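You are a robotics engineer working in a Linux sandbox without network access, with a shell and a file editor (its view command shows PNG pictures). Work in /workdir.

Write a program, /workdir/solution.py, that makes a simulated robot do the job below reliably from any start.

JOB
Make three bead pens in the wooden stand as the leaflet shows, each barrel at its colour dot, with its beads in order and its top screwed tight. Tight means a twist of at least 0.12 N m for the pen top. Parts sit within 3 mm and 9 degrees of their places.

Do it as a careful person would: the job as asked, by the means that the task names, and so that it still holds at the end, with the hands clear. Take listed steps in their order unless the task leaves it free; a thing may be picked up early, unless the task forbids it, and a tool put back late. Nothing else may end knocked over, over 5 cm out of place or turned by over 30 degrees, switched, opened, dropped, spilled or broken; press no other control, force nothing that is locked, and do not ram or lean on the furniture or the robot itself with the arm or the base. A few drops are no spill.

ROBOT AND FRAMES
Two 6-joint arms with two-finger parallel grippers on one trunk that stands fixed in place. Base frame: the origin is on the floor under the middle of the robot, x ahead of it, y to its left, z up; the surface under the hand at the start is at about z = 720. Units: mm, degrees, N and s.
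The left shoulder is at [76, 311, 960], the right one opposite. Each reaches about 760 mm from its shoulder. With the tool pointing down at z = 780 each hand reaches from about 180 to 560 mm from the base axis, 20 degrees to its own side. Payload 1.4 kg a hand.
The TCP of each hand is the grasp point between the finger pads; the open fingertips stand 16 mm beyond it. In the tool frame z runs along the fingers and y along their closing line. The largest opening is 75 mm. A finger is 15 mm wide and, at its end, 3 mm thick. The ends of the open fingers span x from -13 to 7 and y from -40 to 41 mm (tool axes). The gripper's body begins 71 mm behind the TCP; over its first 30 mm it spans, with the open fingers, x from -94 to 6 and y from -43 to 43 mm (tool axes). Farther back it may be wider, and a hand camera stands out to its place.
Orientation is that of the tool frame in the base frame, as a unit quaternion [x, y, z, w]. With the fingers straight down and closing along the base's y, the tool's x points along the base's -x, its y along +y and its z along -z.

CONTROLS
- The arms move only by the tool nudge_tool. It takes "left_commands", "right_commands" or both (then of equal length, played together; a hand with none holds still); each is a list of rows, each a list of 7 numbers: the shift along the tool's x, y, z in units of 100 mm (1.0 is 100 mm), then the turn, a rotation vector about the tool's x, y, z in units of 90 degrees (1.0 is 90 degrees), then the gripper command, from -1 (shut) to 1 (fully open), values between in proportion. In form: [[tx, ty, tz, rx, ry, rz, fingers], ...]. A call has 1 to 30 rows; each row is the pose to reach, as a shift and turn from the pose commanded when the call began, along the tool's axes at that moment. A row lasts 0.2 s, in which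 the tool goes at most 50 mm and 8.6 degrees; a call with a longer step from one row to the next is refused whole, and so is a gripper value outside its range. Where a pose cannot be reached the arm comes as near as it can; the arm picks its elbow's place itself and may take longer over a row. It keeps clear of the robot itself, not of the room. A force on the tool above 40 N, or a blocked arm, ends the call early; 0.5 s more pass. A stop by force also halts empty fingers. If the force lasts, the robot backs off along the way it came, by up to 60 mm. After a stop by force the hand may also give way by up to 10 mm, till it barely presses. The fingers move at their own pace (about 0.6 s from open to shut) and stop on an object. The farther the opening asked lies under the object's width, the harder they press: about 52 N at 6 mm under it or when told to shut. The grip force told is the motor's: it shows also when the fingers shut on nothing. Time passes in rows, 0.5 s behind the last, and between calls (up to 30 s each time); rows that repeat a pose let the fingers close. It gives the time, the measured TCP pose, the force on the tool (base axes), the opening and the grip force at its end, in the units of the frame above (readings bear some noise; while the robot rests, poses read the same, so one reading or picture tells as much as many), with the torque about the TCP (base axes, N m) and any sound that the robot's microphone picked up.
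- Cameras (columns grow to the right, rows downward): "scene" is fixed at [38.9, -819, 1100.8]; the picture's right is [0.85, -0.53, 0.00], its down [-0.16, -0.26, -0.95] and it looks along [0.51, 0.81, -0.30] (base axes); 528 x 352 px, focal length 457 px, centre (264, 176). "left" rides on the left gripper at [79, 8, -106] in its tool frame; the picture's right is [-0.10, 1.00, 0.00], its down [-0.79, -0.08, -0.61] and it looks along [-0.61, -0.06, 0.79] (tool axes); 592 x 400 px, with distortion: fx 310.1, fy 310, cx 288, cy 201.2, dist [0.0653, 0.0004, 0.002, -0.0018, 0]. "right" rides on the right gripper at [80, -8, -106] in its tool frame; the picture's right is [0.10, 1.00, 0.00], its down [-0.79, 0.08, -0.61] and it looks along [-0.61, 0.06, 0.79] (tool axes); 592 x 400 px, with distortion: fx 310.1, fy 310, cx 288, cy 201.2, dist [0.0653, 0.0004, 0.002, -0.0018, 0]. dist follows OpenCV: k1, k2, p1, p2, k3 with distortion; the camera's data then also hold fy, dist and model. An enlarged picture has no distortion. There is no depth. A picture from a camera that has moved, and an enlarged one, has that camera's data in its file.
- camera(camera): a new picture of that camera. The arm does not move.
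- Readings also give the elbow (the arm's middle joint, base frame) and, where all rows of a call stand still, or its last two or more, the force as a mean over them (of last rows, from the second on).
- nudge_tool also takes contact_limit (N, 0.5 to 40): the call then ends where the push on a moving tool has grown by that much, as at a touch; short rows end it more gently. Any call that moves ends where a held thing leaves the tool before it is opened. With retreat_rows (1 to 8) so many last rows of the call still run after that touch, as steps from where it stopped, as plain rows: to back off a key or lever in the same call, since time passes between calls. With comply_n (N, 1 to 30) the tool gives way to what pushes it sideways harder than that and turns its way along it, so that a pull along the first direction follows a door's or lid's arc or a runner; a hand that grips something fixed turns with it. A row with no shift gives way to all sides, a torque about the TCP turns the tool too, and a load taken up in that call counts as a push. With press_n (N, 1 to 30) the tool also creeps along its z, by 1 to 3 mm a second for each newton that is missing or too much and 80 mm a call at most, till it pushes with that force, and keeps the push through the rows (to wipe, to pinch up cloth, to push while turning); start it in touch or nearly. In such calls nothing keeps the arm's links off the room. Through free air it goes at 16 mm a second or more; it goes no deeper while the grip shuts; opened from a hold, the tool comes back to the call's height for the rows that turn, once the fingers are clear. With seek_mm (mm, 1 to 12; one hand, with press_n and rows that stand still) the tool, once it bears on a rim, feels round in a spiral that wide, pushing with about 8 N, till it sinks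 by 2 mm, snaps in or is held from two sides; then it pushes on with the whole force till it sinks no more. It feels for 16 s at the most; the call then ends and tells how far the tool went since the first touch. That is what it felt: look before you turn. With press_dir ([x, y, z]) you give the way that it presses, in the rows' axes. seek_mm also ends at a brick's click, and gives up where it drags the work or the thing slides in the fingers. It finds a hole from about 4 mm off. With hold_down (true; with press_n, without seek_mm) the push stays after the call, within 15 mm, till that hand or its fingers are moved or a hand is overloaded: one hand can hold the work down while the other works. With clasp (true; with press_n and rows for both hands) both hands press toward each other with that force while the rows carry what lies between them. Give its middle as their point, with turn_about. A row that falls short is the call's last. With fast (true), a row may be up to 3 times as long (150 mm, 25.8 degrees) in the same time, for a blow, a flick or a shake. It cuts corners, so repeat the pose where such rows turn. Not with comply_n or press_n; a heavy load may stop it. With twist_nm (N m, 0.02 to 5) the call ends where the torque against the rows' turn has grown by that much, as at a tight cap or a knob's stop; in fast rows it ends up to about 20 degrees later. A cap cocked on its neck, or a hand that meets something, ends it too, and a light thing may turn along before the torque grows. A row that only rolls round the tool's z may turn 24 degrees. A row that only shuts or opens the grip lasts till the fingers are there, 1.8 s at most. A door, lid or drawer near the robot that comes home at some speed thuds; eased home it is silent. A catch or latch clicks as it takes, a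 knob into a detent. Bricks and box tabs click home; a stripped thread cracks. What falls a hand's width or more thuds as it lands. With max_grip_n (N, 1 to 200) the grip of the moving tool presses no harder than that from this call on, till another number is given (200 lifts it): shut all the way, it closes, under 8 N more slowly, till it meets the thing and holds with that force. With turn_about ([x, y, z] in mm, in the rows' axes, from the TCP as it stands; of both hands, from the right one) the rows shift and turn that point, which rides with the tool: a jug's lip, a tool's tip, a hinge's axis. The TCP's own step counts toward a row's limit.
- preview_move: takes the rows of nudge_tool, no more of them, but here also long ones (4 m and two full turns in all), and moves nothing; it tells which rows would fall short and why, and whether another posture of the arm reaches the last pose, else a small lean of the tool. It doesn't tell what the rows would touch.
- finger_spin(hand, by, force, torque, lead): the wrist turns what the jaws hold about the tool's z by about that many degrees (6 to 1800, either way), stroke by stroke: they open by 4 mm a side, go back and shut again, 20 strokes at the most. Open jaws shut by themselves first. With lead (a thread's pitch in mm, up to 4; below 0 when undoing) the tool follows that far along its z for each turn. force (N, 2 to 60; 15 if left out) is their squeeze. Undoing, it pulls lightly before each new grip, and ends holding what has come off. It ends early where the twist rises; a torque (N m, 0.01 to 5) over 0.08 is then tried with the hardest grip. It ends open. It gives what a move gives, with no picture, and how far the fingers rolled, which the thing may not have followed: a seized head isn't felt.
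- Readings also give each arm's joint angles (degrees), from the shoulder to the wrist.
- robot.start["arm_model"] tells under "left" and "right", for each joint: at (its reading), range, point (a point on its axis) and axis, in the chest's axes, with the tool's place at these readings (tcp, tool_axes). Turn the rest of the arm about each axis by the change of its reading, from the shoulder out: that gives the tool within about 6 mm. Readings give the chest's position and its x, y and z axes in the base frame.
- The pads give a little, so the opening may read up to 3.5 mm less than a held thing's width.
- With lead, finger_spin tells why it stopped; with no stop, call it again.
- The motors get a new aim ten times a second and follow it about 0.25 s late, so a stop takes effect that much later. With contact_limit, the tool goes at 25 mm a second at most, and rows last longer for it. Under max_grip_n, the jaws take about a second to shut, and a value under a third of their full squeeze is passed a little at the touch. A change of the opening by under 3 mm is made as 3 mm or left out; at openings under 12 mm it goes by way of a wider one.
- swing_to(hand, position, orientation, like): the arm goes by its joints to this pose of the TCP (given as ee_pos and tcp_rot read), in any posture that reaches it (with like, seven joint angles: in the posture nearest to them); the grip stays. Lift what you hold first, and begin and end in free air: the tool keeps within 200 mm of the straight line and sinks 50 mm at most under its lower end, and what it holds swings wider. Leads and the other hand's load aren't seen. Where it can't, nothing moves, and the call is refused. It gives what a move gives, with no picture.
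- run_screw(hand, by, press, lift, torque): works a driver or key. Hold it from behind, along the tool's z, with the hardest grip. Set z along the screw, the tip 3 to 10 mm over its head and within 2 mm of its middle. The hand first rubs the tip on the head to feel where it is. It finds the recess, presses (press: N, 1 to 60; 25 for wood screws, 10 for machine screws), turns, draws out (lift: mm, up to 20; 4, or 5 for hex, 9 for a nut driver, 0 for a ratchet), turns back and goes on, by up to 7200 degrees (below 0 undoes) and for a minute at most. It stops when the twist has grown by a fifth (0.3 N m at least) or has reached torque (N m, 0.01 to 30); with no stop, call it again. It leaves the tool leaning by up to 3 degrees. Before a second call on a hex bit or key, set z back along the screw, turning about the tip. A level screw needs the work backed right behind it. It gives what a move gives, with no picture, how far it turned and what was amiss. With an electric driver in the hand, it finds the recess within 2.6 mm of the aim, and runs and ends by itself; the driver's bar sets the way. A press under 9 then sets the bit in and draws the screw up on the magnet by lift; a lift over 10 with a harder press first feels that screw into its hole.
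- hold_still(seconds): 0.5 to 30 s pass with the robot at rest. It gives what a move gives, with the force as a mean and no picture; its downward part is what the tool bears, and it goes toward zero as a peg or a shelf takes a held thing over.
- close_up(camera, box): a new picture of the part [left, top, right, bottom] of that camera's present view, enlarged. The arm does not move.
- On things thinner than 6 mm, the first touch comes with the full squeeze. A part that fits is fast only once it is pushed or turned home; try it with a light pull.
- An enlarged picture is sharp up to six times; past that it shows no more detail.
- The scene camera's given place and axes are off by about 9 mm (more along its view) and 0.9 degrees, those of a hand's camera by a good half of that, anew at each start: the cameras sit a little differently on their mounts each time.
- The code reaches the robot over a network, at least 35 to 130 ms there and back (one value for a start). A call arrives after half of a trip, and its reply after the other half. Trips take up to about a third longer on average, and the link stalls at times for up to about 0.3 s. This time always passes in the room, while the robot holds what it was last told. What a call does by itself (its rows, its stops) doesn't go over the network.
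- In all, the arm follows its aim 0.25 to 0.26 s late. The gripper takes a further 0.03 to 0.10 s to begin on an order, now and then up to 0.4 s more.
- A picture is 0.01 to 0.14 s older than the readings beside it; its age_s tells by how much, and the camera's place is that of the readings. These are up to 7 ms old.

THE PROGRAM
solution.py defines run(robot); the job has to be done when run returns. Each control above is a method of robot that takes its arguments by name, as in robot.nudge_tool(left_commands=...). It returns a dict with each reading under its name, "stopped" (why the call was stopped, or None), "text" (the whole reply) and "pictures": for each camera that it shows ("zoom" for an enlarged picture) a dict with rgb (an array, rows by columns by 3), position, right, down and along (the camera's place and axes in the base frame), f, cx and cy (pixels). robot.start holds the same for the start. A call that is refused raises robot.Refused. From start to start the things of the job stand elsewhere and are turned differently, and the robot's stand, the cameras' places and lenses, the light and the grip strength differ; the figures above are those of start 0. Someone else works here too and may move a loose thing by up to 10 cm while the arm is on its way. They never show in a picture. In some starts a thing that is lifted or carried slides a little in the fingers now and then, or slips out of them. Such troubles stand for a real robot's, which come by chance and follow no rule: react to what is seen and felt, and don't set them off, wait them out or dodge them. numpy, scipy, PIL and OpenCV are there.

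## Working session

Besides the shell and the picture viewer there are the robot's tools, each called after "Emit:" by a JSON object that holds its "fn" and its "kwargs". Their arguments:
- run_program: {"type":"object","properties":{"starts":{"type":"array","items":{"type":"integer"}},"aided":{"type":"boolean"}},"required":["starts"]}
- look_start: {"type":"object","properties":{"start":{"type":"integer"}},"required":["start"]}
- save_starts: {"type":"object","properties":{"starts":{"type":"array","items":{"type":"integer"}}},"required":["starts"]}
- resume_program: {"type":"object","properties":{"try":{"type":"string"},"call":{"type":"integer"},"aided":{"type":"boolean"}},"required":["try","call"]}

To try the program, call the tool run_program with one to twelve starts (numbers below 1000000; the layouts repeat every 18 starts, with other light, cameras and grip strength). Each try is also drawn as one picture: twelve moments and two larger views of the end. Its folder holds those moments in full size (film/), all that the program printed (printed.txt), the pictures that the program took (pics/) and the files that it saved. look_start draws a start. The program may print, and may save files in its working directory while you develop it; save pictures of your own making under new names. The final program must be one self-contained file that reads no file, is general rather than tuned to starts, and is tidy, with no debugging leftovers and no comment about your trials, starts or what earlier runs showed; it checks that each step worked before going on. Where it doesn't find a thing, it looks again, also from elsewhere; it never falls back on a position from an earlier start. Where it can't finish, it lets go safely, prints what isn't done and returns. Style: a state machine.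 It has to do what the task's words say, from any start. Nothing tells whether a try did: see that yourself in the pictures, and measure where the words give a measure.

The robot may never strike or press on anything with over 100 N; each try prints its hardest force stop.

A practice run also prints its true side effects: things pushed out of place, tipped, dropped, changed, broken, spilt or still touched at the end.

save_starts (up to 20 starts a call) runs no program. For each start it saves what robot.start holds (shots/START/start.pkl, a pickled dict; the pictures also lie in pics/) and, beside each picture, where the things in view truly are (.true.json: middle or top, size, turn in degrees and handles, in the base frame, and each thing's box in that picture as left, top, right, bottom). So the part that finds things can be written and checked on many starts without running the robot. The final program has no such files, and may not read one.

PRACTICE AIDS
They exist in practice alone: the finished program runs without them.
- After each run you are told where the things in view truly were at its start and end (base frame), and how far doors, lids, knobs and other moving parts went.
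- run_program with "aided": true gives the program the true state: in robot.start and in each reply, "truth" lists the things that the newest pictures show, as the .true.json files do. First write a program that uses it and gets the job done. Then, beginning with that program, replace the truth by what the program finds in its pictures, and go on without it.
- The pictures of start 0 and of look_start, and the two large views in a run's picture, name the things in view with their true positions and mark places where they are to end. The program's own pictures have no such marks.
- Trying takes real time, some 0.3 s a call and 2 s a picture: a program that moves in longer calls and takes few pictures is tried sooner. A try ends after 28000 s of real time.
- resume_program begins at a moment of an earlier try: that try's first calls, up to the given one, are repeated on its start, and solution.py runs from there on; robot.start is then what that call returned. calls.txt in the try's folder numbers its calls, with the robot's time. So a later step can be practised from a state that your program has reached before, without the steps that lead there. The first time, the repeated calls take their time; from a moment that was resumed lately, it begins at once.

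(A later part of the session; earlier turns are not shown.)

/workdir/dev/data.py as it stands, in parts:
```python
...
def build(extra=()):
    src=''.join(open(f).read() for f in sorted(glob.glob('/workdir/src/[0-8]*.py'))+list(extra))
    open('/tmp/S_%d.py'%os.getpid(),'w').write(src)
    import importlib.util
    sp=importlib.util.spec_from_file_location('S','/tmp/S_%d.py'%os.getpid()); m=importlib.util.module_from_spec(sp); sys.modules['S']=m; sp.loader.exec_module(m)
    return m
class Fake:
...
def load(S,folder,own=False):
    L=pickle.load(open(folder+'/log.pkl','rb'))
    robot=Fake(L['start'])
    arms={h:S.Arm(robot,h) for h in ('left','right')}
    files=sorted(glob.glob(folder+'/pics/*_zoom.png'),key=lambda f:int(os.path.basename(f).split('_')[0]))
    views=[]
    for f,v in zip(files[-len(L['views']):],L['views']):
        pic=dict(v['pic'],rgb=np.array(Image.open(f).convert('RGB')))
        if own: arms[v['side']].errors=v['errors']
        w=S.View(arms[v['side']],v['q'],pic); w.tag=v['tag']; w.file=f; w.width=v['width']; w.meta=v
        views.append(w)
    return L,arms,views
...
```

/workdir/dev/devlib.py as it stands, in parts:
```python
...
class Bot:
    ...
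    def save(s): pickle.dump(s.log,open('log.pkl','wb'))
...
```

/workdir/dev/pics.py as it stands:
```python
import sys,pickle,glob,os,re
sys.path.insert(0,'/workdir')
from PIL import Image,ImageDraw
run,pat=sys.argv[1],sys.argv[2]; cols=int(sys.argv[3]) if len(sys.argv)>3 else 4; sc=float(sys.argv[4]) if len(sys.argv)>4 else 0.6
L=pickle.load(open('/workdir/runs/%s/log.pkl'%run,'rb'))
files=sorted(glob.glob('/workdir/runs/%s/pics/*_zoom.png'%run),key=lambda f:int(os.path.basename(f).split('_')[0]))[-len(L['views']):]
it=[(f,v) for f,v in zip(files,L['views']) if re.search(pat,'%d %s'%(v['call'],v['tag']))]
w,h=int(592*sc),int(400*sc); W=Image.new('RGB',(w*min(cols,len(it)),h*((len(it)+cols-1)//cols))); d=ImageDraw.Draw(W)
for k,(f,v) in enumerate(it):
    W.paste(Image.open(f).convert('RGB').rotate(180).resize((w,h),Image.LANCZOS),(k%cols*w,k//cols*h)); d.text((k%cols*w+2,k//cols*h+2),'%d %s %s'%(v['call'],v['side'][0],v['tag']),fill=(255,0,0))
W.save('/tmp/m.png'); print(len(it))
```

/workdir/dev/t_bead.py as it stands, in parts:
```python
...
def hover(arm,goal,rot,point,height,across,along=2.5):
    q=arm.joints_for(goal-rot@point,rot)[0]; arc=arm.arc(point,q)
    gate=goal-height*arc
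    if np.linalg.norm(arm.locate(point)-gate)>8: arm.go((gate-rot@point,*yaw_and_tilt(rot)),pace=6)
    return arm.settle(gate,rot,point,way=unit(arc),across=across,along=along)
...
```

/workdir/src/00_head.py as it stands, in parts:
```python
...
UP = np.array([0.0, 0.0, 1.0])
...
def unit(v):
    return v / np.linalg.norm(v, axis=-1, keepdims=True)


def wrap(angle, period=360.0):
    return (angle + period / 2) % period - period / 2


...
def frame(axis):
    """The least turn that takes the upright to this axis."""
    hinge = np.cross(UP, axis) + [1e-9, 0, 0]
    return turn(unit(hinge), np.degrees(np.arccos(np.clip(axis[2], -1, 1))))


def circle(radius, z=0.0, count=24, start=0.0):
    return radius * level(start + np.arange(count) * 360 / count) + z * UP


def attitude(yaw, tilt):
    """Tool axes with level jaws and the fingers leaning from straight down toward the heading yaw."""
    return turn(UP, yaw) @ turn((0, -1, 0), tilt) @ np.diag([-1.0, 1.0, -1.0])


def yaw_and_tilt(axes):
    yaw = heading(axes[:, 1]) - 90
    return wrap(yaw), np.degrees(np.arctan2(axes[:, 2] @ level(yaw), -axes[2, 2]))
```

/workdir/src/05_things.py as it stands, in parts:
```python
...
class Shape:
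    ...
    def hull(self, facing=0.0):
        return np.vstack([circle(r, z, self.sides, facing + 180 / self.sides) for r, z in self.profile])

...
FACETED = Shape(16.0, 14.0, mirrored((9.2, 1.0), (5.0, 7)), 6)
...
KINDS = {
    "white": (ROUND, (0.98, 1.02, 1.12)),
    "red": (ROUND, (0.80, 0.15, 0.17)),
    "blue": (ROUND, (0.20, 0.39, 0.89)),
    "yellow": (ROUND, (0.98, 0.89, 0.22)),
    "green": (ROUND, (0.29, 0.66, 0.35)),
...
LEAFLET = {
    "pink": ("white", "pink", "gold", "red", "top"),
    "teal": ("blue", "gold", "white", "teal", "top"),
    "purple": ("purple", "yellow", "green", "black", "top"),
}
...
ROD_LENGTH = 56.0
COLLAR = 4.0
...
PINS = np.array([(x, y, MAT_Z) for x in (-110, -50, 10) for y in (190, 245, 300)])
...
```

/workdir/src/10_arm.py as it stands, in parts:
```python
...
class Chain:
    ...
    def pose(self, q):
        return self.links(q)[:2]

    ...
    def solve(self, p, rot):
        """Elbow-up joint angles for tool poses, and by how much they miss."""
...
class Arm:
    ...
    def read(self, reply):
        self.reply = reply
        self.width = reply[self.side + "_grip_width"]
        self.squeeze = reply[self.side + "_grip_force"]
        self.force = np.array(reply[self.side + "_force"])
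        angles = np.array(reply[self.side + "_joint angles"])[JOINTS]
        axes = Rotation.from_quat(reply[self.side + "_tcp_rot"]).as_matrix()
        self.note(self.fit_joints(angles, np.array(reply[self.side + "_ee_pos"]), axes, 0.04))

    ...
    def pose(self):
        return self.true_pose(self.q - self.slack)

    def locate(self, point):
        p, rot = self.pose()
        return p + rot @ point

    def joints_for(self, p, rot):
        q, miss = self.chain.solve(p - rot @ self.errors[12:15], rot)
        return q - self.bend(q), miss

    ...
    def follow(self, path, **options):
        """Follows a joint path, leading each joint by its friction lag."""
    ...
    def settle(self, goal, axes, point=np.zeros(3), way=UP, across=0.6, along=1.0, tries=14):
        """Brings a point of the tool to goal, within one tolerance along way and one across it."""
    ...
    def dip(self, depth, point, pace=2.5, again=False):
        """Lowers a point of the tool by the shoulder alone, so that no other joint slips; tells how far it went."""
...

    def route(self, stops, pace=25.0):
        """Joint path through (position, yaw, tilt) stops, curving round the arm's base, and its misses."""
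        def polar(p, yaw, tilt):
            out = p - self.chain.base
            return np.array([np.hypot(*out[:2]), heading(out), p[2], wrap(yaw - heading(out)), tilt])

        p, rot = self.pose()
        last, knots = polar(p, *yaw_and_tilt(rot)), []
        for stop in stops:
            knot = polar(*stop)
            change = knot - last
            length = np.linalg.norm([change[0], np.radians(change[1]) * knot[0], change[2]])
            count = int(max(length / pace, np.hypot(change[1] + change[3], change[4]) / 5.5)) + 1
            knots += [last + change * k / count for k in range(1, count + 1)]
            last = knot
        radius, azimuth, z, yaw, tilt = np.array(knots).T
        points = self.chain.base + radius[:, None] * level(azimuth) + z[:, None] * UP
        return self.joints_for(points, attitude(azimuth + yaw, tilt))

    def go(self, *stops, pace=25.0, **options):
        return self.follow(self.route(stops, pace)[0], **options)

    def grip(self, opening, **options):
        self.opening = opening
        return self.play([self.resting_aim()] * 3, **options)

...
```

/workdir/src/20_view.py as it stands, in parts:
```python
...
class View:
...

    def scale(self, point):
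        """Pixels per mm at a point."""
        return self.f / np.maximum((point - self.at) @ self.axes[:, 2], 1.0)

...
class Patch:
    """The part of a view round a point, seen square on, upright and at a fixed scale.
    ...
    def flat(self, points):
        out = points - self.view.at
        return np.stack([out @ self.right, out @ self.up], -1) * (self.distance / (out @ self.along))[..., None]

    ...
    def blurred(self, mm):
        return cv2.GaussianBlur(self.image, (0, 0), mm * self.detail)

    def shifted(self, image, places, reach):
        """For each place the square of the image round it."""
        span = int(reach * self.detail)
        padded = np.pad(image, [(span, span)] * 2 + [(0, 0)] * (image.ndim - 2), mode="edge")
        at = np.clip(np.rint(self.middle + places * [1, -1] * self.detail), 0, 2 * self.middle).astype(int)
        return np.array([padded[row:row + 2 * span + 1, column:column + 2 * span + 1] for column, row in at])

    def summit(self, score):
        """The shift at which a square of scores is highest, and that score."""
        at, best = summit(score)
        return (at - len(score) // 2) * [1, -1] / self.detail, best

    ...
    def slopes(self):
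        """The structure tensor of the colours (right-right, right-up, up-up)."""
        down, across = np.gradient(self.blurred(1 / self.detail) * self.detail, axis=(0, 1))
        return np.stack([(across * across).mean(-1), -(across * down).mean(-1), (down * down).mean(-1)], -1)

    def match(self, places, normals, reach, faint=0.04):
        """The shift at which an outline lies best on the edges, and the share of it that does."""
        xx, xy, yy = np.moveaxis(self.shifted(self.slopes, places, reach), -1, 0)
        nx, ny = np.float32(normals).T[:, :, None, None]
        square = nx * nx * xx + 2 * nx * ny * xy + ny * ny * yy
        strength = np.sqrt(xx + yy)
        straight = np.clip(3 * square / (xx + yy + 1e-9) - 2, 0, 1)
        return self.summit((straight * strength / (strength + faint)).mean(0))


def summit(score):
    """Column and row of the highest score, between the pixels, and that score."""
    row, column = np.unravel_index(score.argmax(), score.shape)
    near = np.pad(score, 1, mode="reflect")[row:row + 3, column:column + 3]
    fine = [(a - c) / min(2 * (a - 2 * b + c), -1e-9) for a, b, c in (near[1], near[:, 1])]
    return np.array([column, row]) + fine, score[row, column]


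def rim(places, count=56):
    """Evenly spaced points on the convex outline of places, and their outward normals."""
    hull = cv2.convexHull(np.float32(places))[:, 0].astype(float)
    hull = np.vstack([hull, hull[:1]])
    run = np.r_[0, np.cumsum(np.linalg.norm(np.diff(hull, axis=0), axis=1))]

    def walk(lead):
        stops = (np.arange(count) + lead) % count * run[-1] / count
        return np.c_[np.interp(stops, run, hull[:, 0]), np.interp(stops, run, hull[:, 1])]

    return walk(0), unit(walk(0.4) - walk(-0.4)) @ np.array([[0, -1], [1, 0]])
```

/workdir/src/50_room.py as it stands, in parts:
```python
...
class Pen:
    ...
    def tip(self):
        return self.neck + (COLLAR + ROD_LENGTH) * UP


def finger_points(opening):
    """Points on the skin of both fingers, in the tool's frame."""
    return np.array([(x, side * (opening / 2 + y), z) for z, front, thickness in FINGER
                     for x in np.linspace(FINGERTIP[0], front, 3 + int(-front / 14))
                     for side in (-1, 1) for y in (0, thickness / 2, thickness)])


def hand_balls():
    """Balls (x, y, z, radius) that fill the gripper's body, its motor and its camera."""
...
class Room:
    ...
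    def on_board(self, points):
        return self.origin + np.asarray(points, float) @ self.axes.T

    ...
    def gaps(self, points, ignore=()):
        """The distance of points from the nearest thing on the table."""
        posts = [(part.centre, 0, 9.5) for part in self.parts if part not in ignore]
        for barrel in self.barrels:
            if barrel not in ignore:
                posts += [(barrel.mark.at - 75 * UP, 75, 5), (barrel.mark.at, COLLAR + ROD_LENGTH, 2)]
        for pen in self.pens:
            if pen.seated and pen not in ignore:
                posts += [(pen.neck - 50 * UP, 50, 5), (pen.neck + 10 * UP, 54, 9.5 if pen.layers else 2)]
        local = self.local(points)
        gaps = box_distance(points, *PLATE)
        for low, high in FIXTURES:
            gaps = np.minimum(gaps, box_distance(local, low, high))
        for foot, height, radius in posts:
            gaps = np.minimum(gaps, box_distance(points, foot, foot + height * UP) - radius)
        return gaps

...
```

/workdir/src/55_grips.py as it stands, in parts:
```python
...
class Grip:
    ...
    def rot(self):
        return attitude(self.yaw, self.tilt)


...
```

View /tmp/m1.png

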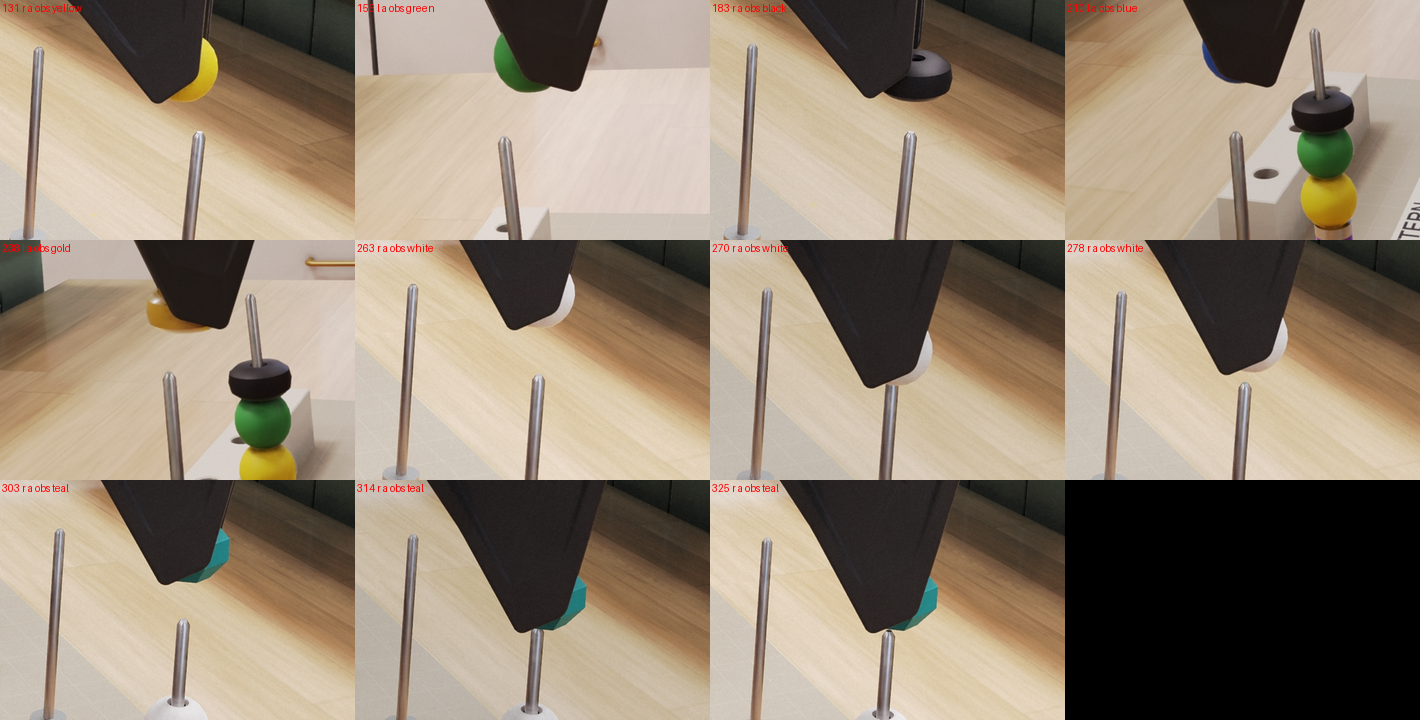

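View /tmp/m.png

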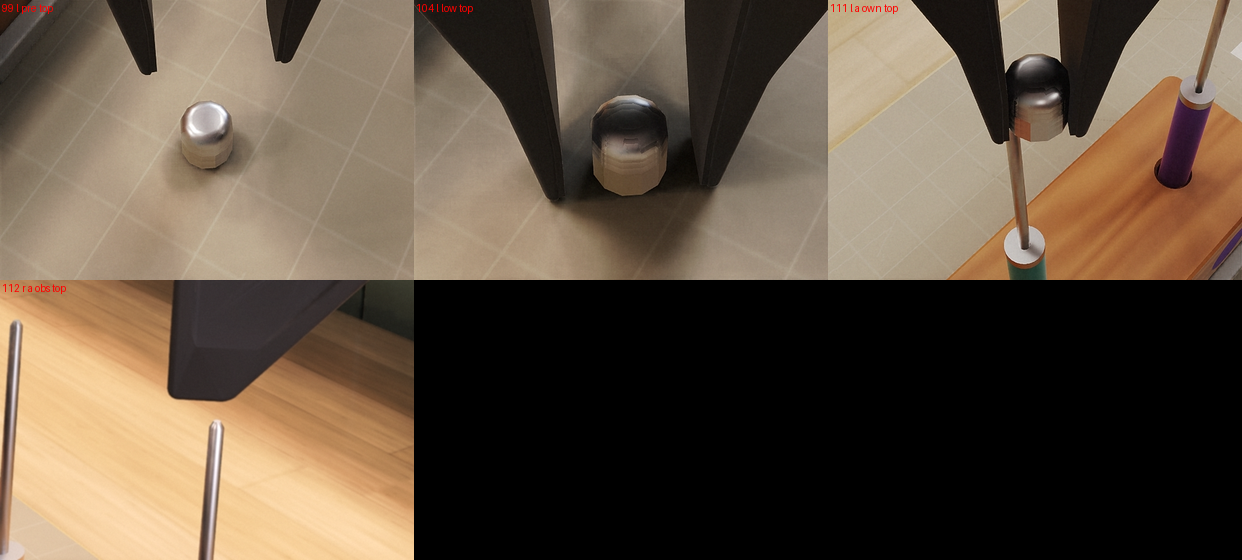

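```bash
cd /workdir; cat >> src/30_find.py <<'E'


def finger_near(patch, p, rot, width, reach):
    """The shift and score at which the other hand's nearer finger fits best, and its outline there."""
    side = np.sign((patch.view.at - p) @ rot[:, 1])
    skin = finger_points(width)
    skin = skin[(skin[:, 1] * side > 0) & (skin[:, 2] > -15)]
    outline, normals = rim(patch.flat(p + skin @ rot.T), 120)
    end = np.linalg.norm(outline - patch.flat(p + rot @ [0, side * width / 2, 16]), axis=1) < 17
    light = np.log(patch.blurred(0.2).max(-1) + 0.1)
    inner, outer = (patch.shifted(light, outline[end] + k * normals[end], reach) for k in (-0.45, 0.45))
    deep = patch.shifted(light, outline[end] - 2 * normals[end], reach)
    shift, score = patch.summit((np.tanh(outer - inner) * np.clip(-2 * deep - 0.4, 0, 1)).mean(0))
    return shift, score, outline + shift
E
cat > /tmp/t.py <<'E'
import sys,re; sys.path.insert(0,'/workdir/dev')
from data import *
S=build(); from S import *
np.set_printoptions(precision=1,suppress=True,linewidth=160)
ims=[]
for run in ('018_start0','019_start11'):
  L,arms,views=load(S,'runs/'+run,own=True)
  for v in views:
    if ' obs' not in v.tag: continue
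    m=v.meta; v.arm.white=m['white']; c=m['p']+m['R']@m['hold']; patch=Patch(v,c,(30,30),6.)
    shift,score,out=finger_near(patch,m['p'],m['R'],m['jaws'],9)
    shape=KINDS[m['kind']][0]; best=None
    for facing in (np.arange(0,60,10) if shape is FACETED else [0]):
        pl,nn=rim(patch.flat(c+shape.hull(facing)@frame(m['R']@m['up']).T)); pl=pl+shift
        vis=np.array([cv2.pointPolygonTest(np.float32(out),tuple(map(float,x)),True)<-0.7 for x in pl])
        if vis.sum()<4: continue
        s2,sc=patch.match(pl[vis],nn[vis],2.5)
        if best is None or sc>best[1]: best=s2,sc,pl[vis]+s2,vis.mean()
    print(v.tag,m['jaws'],shift,'%.2f'%score,best and (best[0],round(best[1],2),round(best[3],2)))
    im=np.uint8(np.clip(patch.image*200,0,255)).copy()
    for x in out: cv2.circle(im,tuple(int(round(t)) for t in patch.middle+x*[1,-1]*6),1,(0,255,0),-1)
    if best:
        for x in best[2]: cv2.circle(im,tuple(int(round(t)) for t in patch.middle+x*[1,-1]*6),1,(255,0,0),-1)
    if ' obs' in v.tag and v.tag[0]=='a': ims.append(im[50:310,30:330])
ims+=[ims[0]*0]*(-len(ims)%4)
Image.fromarray(np.vstack([np.hstack(ims[k:k+4]) for k in range(0,len(ims),4)])).save('/tmp/m.png')
E
python3 /tmp/t.py
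```

```text
Traceback (most recent call last):
  File "/tmp/t.py", line 7, in <module>
    L,arms,views=load(S,'runs/'+run,own=True)
                 ~~~~^^^^^^^^^^^^^^^^^^^^^^^^
  File "/workdir/dev/data.py", line 23, in load
    arms={h:S.Arm(robot,h) for h in ('left','right')}
            ~~~~~^^^^^^^^^
  File "/tmp/S_4068.py", line 252, in __init__
    self.frame_size = np.array(picture["rgb"].shape[1::-1])
                               ^^^^^^^^^^^^^^^^^^^^
AttributeError: 'NoneType' object has no attribute 'shape'
```

View /tmp/m.png

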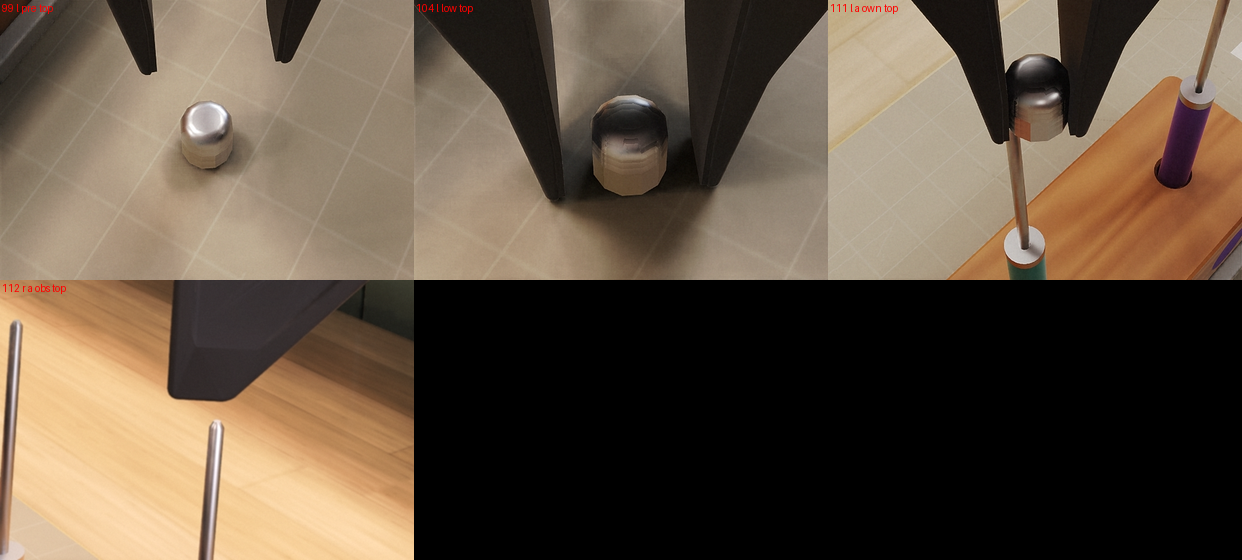

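```bash
cd /workdir; python3 - <<'E'
p='dev/data.py'; s=open(p).read()
s=s.replace("    robot=Fake(L['start'])\n","    for pic in L['start']['pictures'].values():\n        if pic['rgb'] is None: pic['rgb']=np.zeros((400,592,3),np.uint8)\n    robot=Fake(L['start'])\n")
s=s.replace("        if own: arms[v['side']].errors=v['errors']\n","        if own: arms[v['side']].errors=v['errors']; arms[v['side']].white=v['white']\n")
open(p,'w').write(s)
E
python3 /tmp/t.py
```

```text
a obs yellow 14.4 [-1.4 -0.4] 0.61 (array([ 1.8, -1.1]), np.float32(0.9), np.float64(0.32))
c obs yellow 14.4 [-1.7 -0.2] 0.65 (array([1.5, 0.1]), np.float32(0.89), np.float64(0.38))
a obs green 14.1 [1.2 0.5] 0.67 (array([-0.6, -0.9]), np.float32(0.96), np.float64(0.36))
c obs green 14.1 [1.3 0.9] 0.65 (array([-1.2, -0.5]), np.float32(0.95), np.float64(0.3))
a obs black 15.2 [-0.5 -3.4] 0.40 (array([ 2.5, -1.5]), np.float32(0.41), np.float64(0.39))
c obs black 15.2 [-0.3 -1.2] 0.45 (array([-0. ,  1.6]), np.float32(0.77), np.float64(0.61))
a obs blue 14.8 [2.3 1.6] 0.69 None
c obs blue 14.8 [2.1 1.2] 0.59 None
a obs gold 16.3 [1.8 0.6] 0.78 (array([-0.4, -1.8]), np.float32(0.77), np.float64(0.34))
c obs gold 16.3 [2.  0.7] 0.75 (array([-2. , -1.1]), np.float32(0.8), np.float64(0.29))
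a obs white 14.1 [-1.1 -1.3] 0.73 (array([ 1.4, -0.8]), np.float32(0.88), np.float64(0.25))
c obs white 14.1 [-0.9 -1.2] 0.77 (array([-1.5,  1.3]), np.float32(0.71), np.float64(0.34))
a obs white 14.1 [-1.  -2.3] 0.77 (array([0.5, 0.3]), np.float32(0.76), np.float64(0.34))
c obs white 14.1 [-1.  -1.8] 0.76 (array([0.5, 1.3]), np.float32(0.72), np.float64(0.38))
a obs white 14.1 [-1.5 -3.2] 0.77 (array([0.4, 1.1]), np.float32(0.83), np.float64(0.39))
c obs white 14.1 [-1.4 -2.7] 0.77 (array([0.5, 1.6]), np.float32(0.66), np.float64(0.39))
a obs teal 15.2 [-1.1 -2.4] 0.66 (array([-1., -1.]), np.float32(0.82), np.float64(0.14))
c obs teal 15.2 [-1.3 -2.2] 0.69 (array([0.7, 0.3]), np.float32(0.86), np.float64(0.11))
a obs teal 15.2 [-1.5 -3.5] 0.70 (array([2.5, 0.5]), np.float32(0.8), np.float64(0.18))
c obs teal 15.2 [-1.6 -3.6] 0.68 (array([0.3, 1.1]), np.float32(0.75), np.float64(0.3))
a obs teal 15.2 [-1.5 -4.7] 0.69 (array([2.5, 1.6]), np.float32(0.78), np.float64(0.29))
c obs teal 15.2 [-1.9 -4.5] 0.70 (array([-0. ,  1.9]), np.float32(0.7), np.float64(0.5))
a obs top 11.2 [-2.4 -1.4] 0.72 (array([ 0.6, -1.6]), np.float32(0.94), np.float64(0.23))
```

View /tmp/m.png

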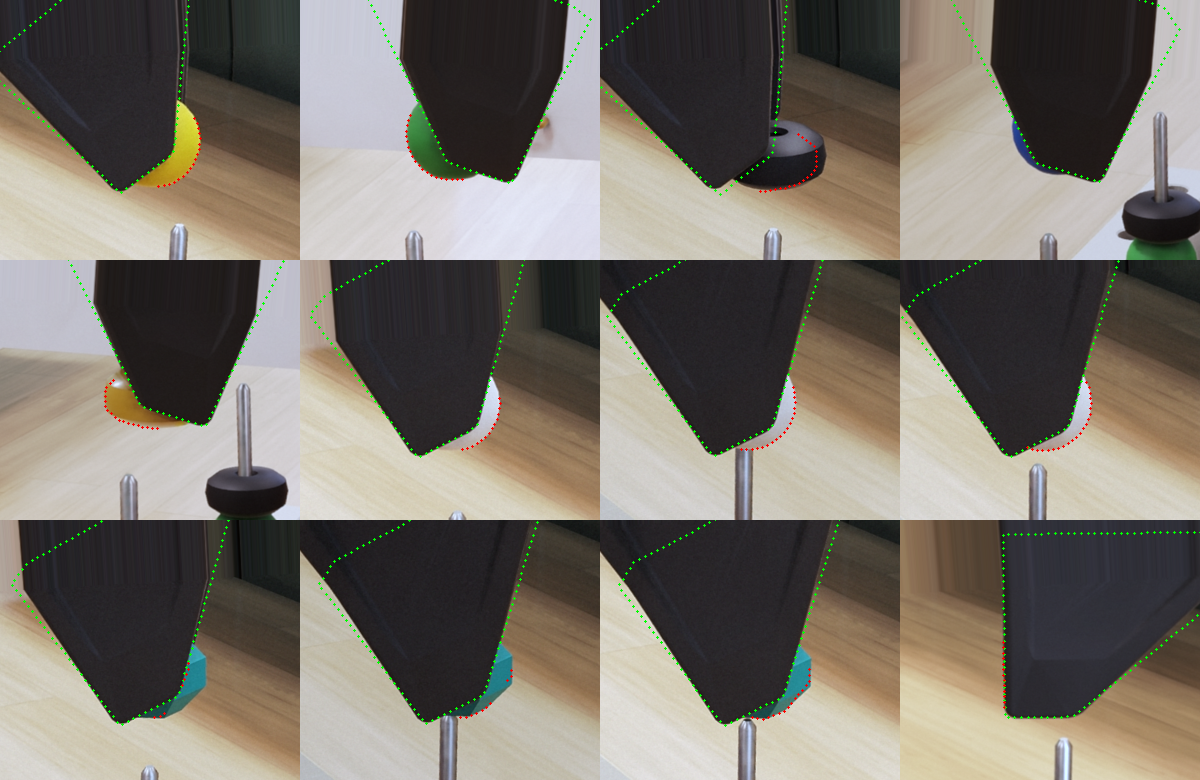

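```bash
cd /workdir; python3 - <<'E'
p='src/10_arm.py'; s=open(p).read()
s=s.replace('''    def route(self, stops''','''    def hover(self, goal, rot, point, height, across, along=2.5):
        """Brings a point of the tool to where a dip by height will take it to goal."""
        arc = self.arc(point, self.joints_for(goal - rot @ point, rot)[0])
        gate = goal - height * arc
        if np.linalg.norm(self.locate(point) - gate) > 8:
            self.go((gate - rot @ point, *yaw_and_tilt(rot)), pace=6)
        return self.settle(gate, rot, point, unit(arc), across, along)

    def touch_down(self, point, z):
        """Dips a point of the tool to a height and on from there; tells whether something stopped it."""
        self.dip(self.locate(point)[2] - z, point)
        return any(self.dip(3.0, point, again=True) < 1.2 for _ in range(5))

    def route(self, stops''')
s=s.replace('''    def grip(self, opening''','''    def shift(self, step, pace=10.0):
        p, rot = self.pose()
        return self.go((p + step, *yaw_and_tilt(rot)), pace=pace)

    def pivot(self, centre, point, yaw, tilt, pace=4.0, **options):
        """Turns the tool about the upright through centre, where a point of it stays."""
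        start = yaw_and_tilt(self.pose()[1])[0]
        sweep = wrap(yaw - start)
        rot = attitude(start + np.linspace(0, sweep, int(abs(sweep) / pace) + 2)[1:], tilt)
        return self.follow(self.joints_for(centre - rot @ point, rot)[0], **options)

    def grip(self, opening''')
s=s.replace('''        self.force = np.array(reply[self.side + "_force"])
''','''        self.force = np.array(reply[self.side + "_force"])
        self.torque = np.array(reply[self.side + "_ft_torque"])
''')
open(p,'w').write(s)

p='src/20_view.py'; s=open(p).read()
s=s.replace('''    def scale(self, point):''','''    def planes(self, pixel):
        """The upright and the sloping plane through a pixel's ray, each as its normal and a point."""
        ray = self.ray(pixel)
        right = unit(np.cross(ray, UP))
        return [(right, self.at), (np.cross(right, ray), self.at)]

    def scale(self, point):''')
s=s.replace('''    def match(self, places''','''    def hide(self, outline, margin=0.8):
        """Leaves the edges in and next to an outline out of all matching."""
        mask = np.zeros(self.image.shape[:2], np.uint8)
        corners = np.int32(np.rint(self.middle + outline * [1, -1] * self.detail))
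        cv2.fillPoly(mask, [corners], 1)
        cv2.polylines(mask, [corners], True, 1, int(2 * margin * self.detail))
        self.slopes[mask > 0] = 0

    def match(self, places''')
s=s.replace('''def rim(places''','''def meeting(planes, guess, leeway=(8.0, 8.0, 8.0)):
    """The point that lies best on the planes, and near the guess where they leave it free."""
    normals = np.array([normal for normal, _ in planes])
    misses = np.array([normal @ (at - guess) for normal, at in planes])
    return guess + np.linalg.solve(normals.T @ normals + np.diag((0.3 / np.array(leeway)) ** 2), normals.T @ misses)


def rim(places''')
open(p,'w').write(s)

p='src/50_room.py'; s=open(p).read()
s=s.replace('''        return self.neck + (COLLAR + ROD_LENGTH) * UP

''','''        return self.neck + (COLLAR + ROD_LENGTH) * UP

    @property
    def beads(self):
        return LEAFLET[self.colour][:min(self.layers, 4)]

    def filled(self, count):
        """The point of the rod up to which its first beads reach."""
        return self.neck + (COLLAR + sum(KINDS[kind][0].height for kind in LEAFLET[self.colour][:count])) * UP

''')
s=s.replace('''        local = self.local(points)
        gaps = box''','''        posts += [(pin, 4, 1.5) for pin in self.on_board(PINS)]
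        local = self.local(points)
        gaps = box''')
open(p,'w').write(s)
E
python3 dev/pics.py 018_start0 'pre|low' 4 0.6
```

```text
21
```

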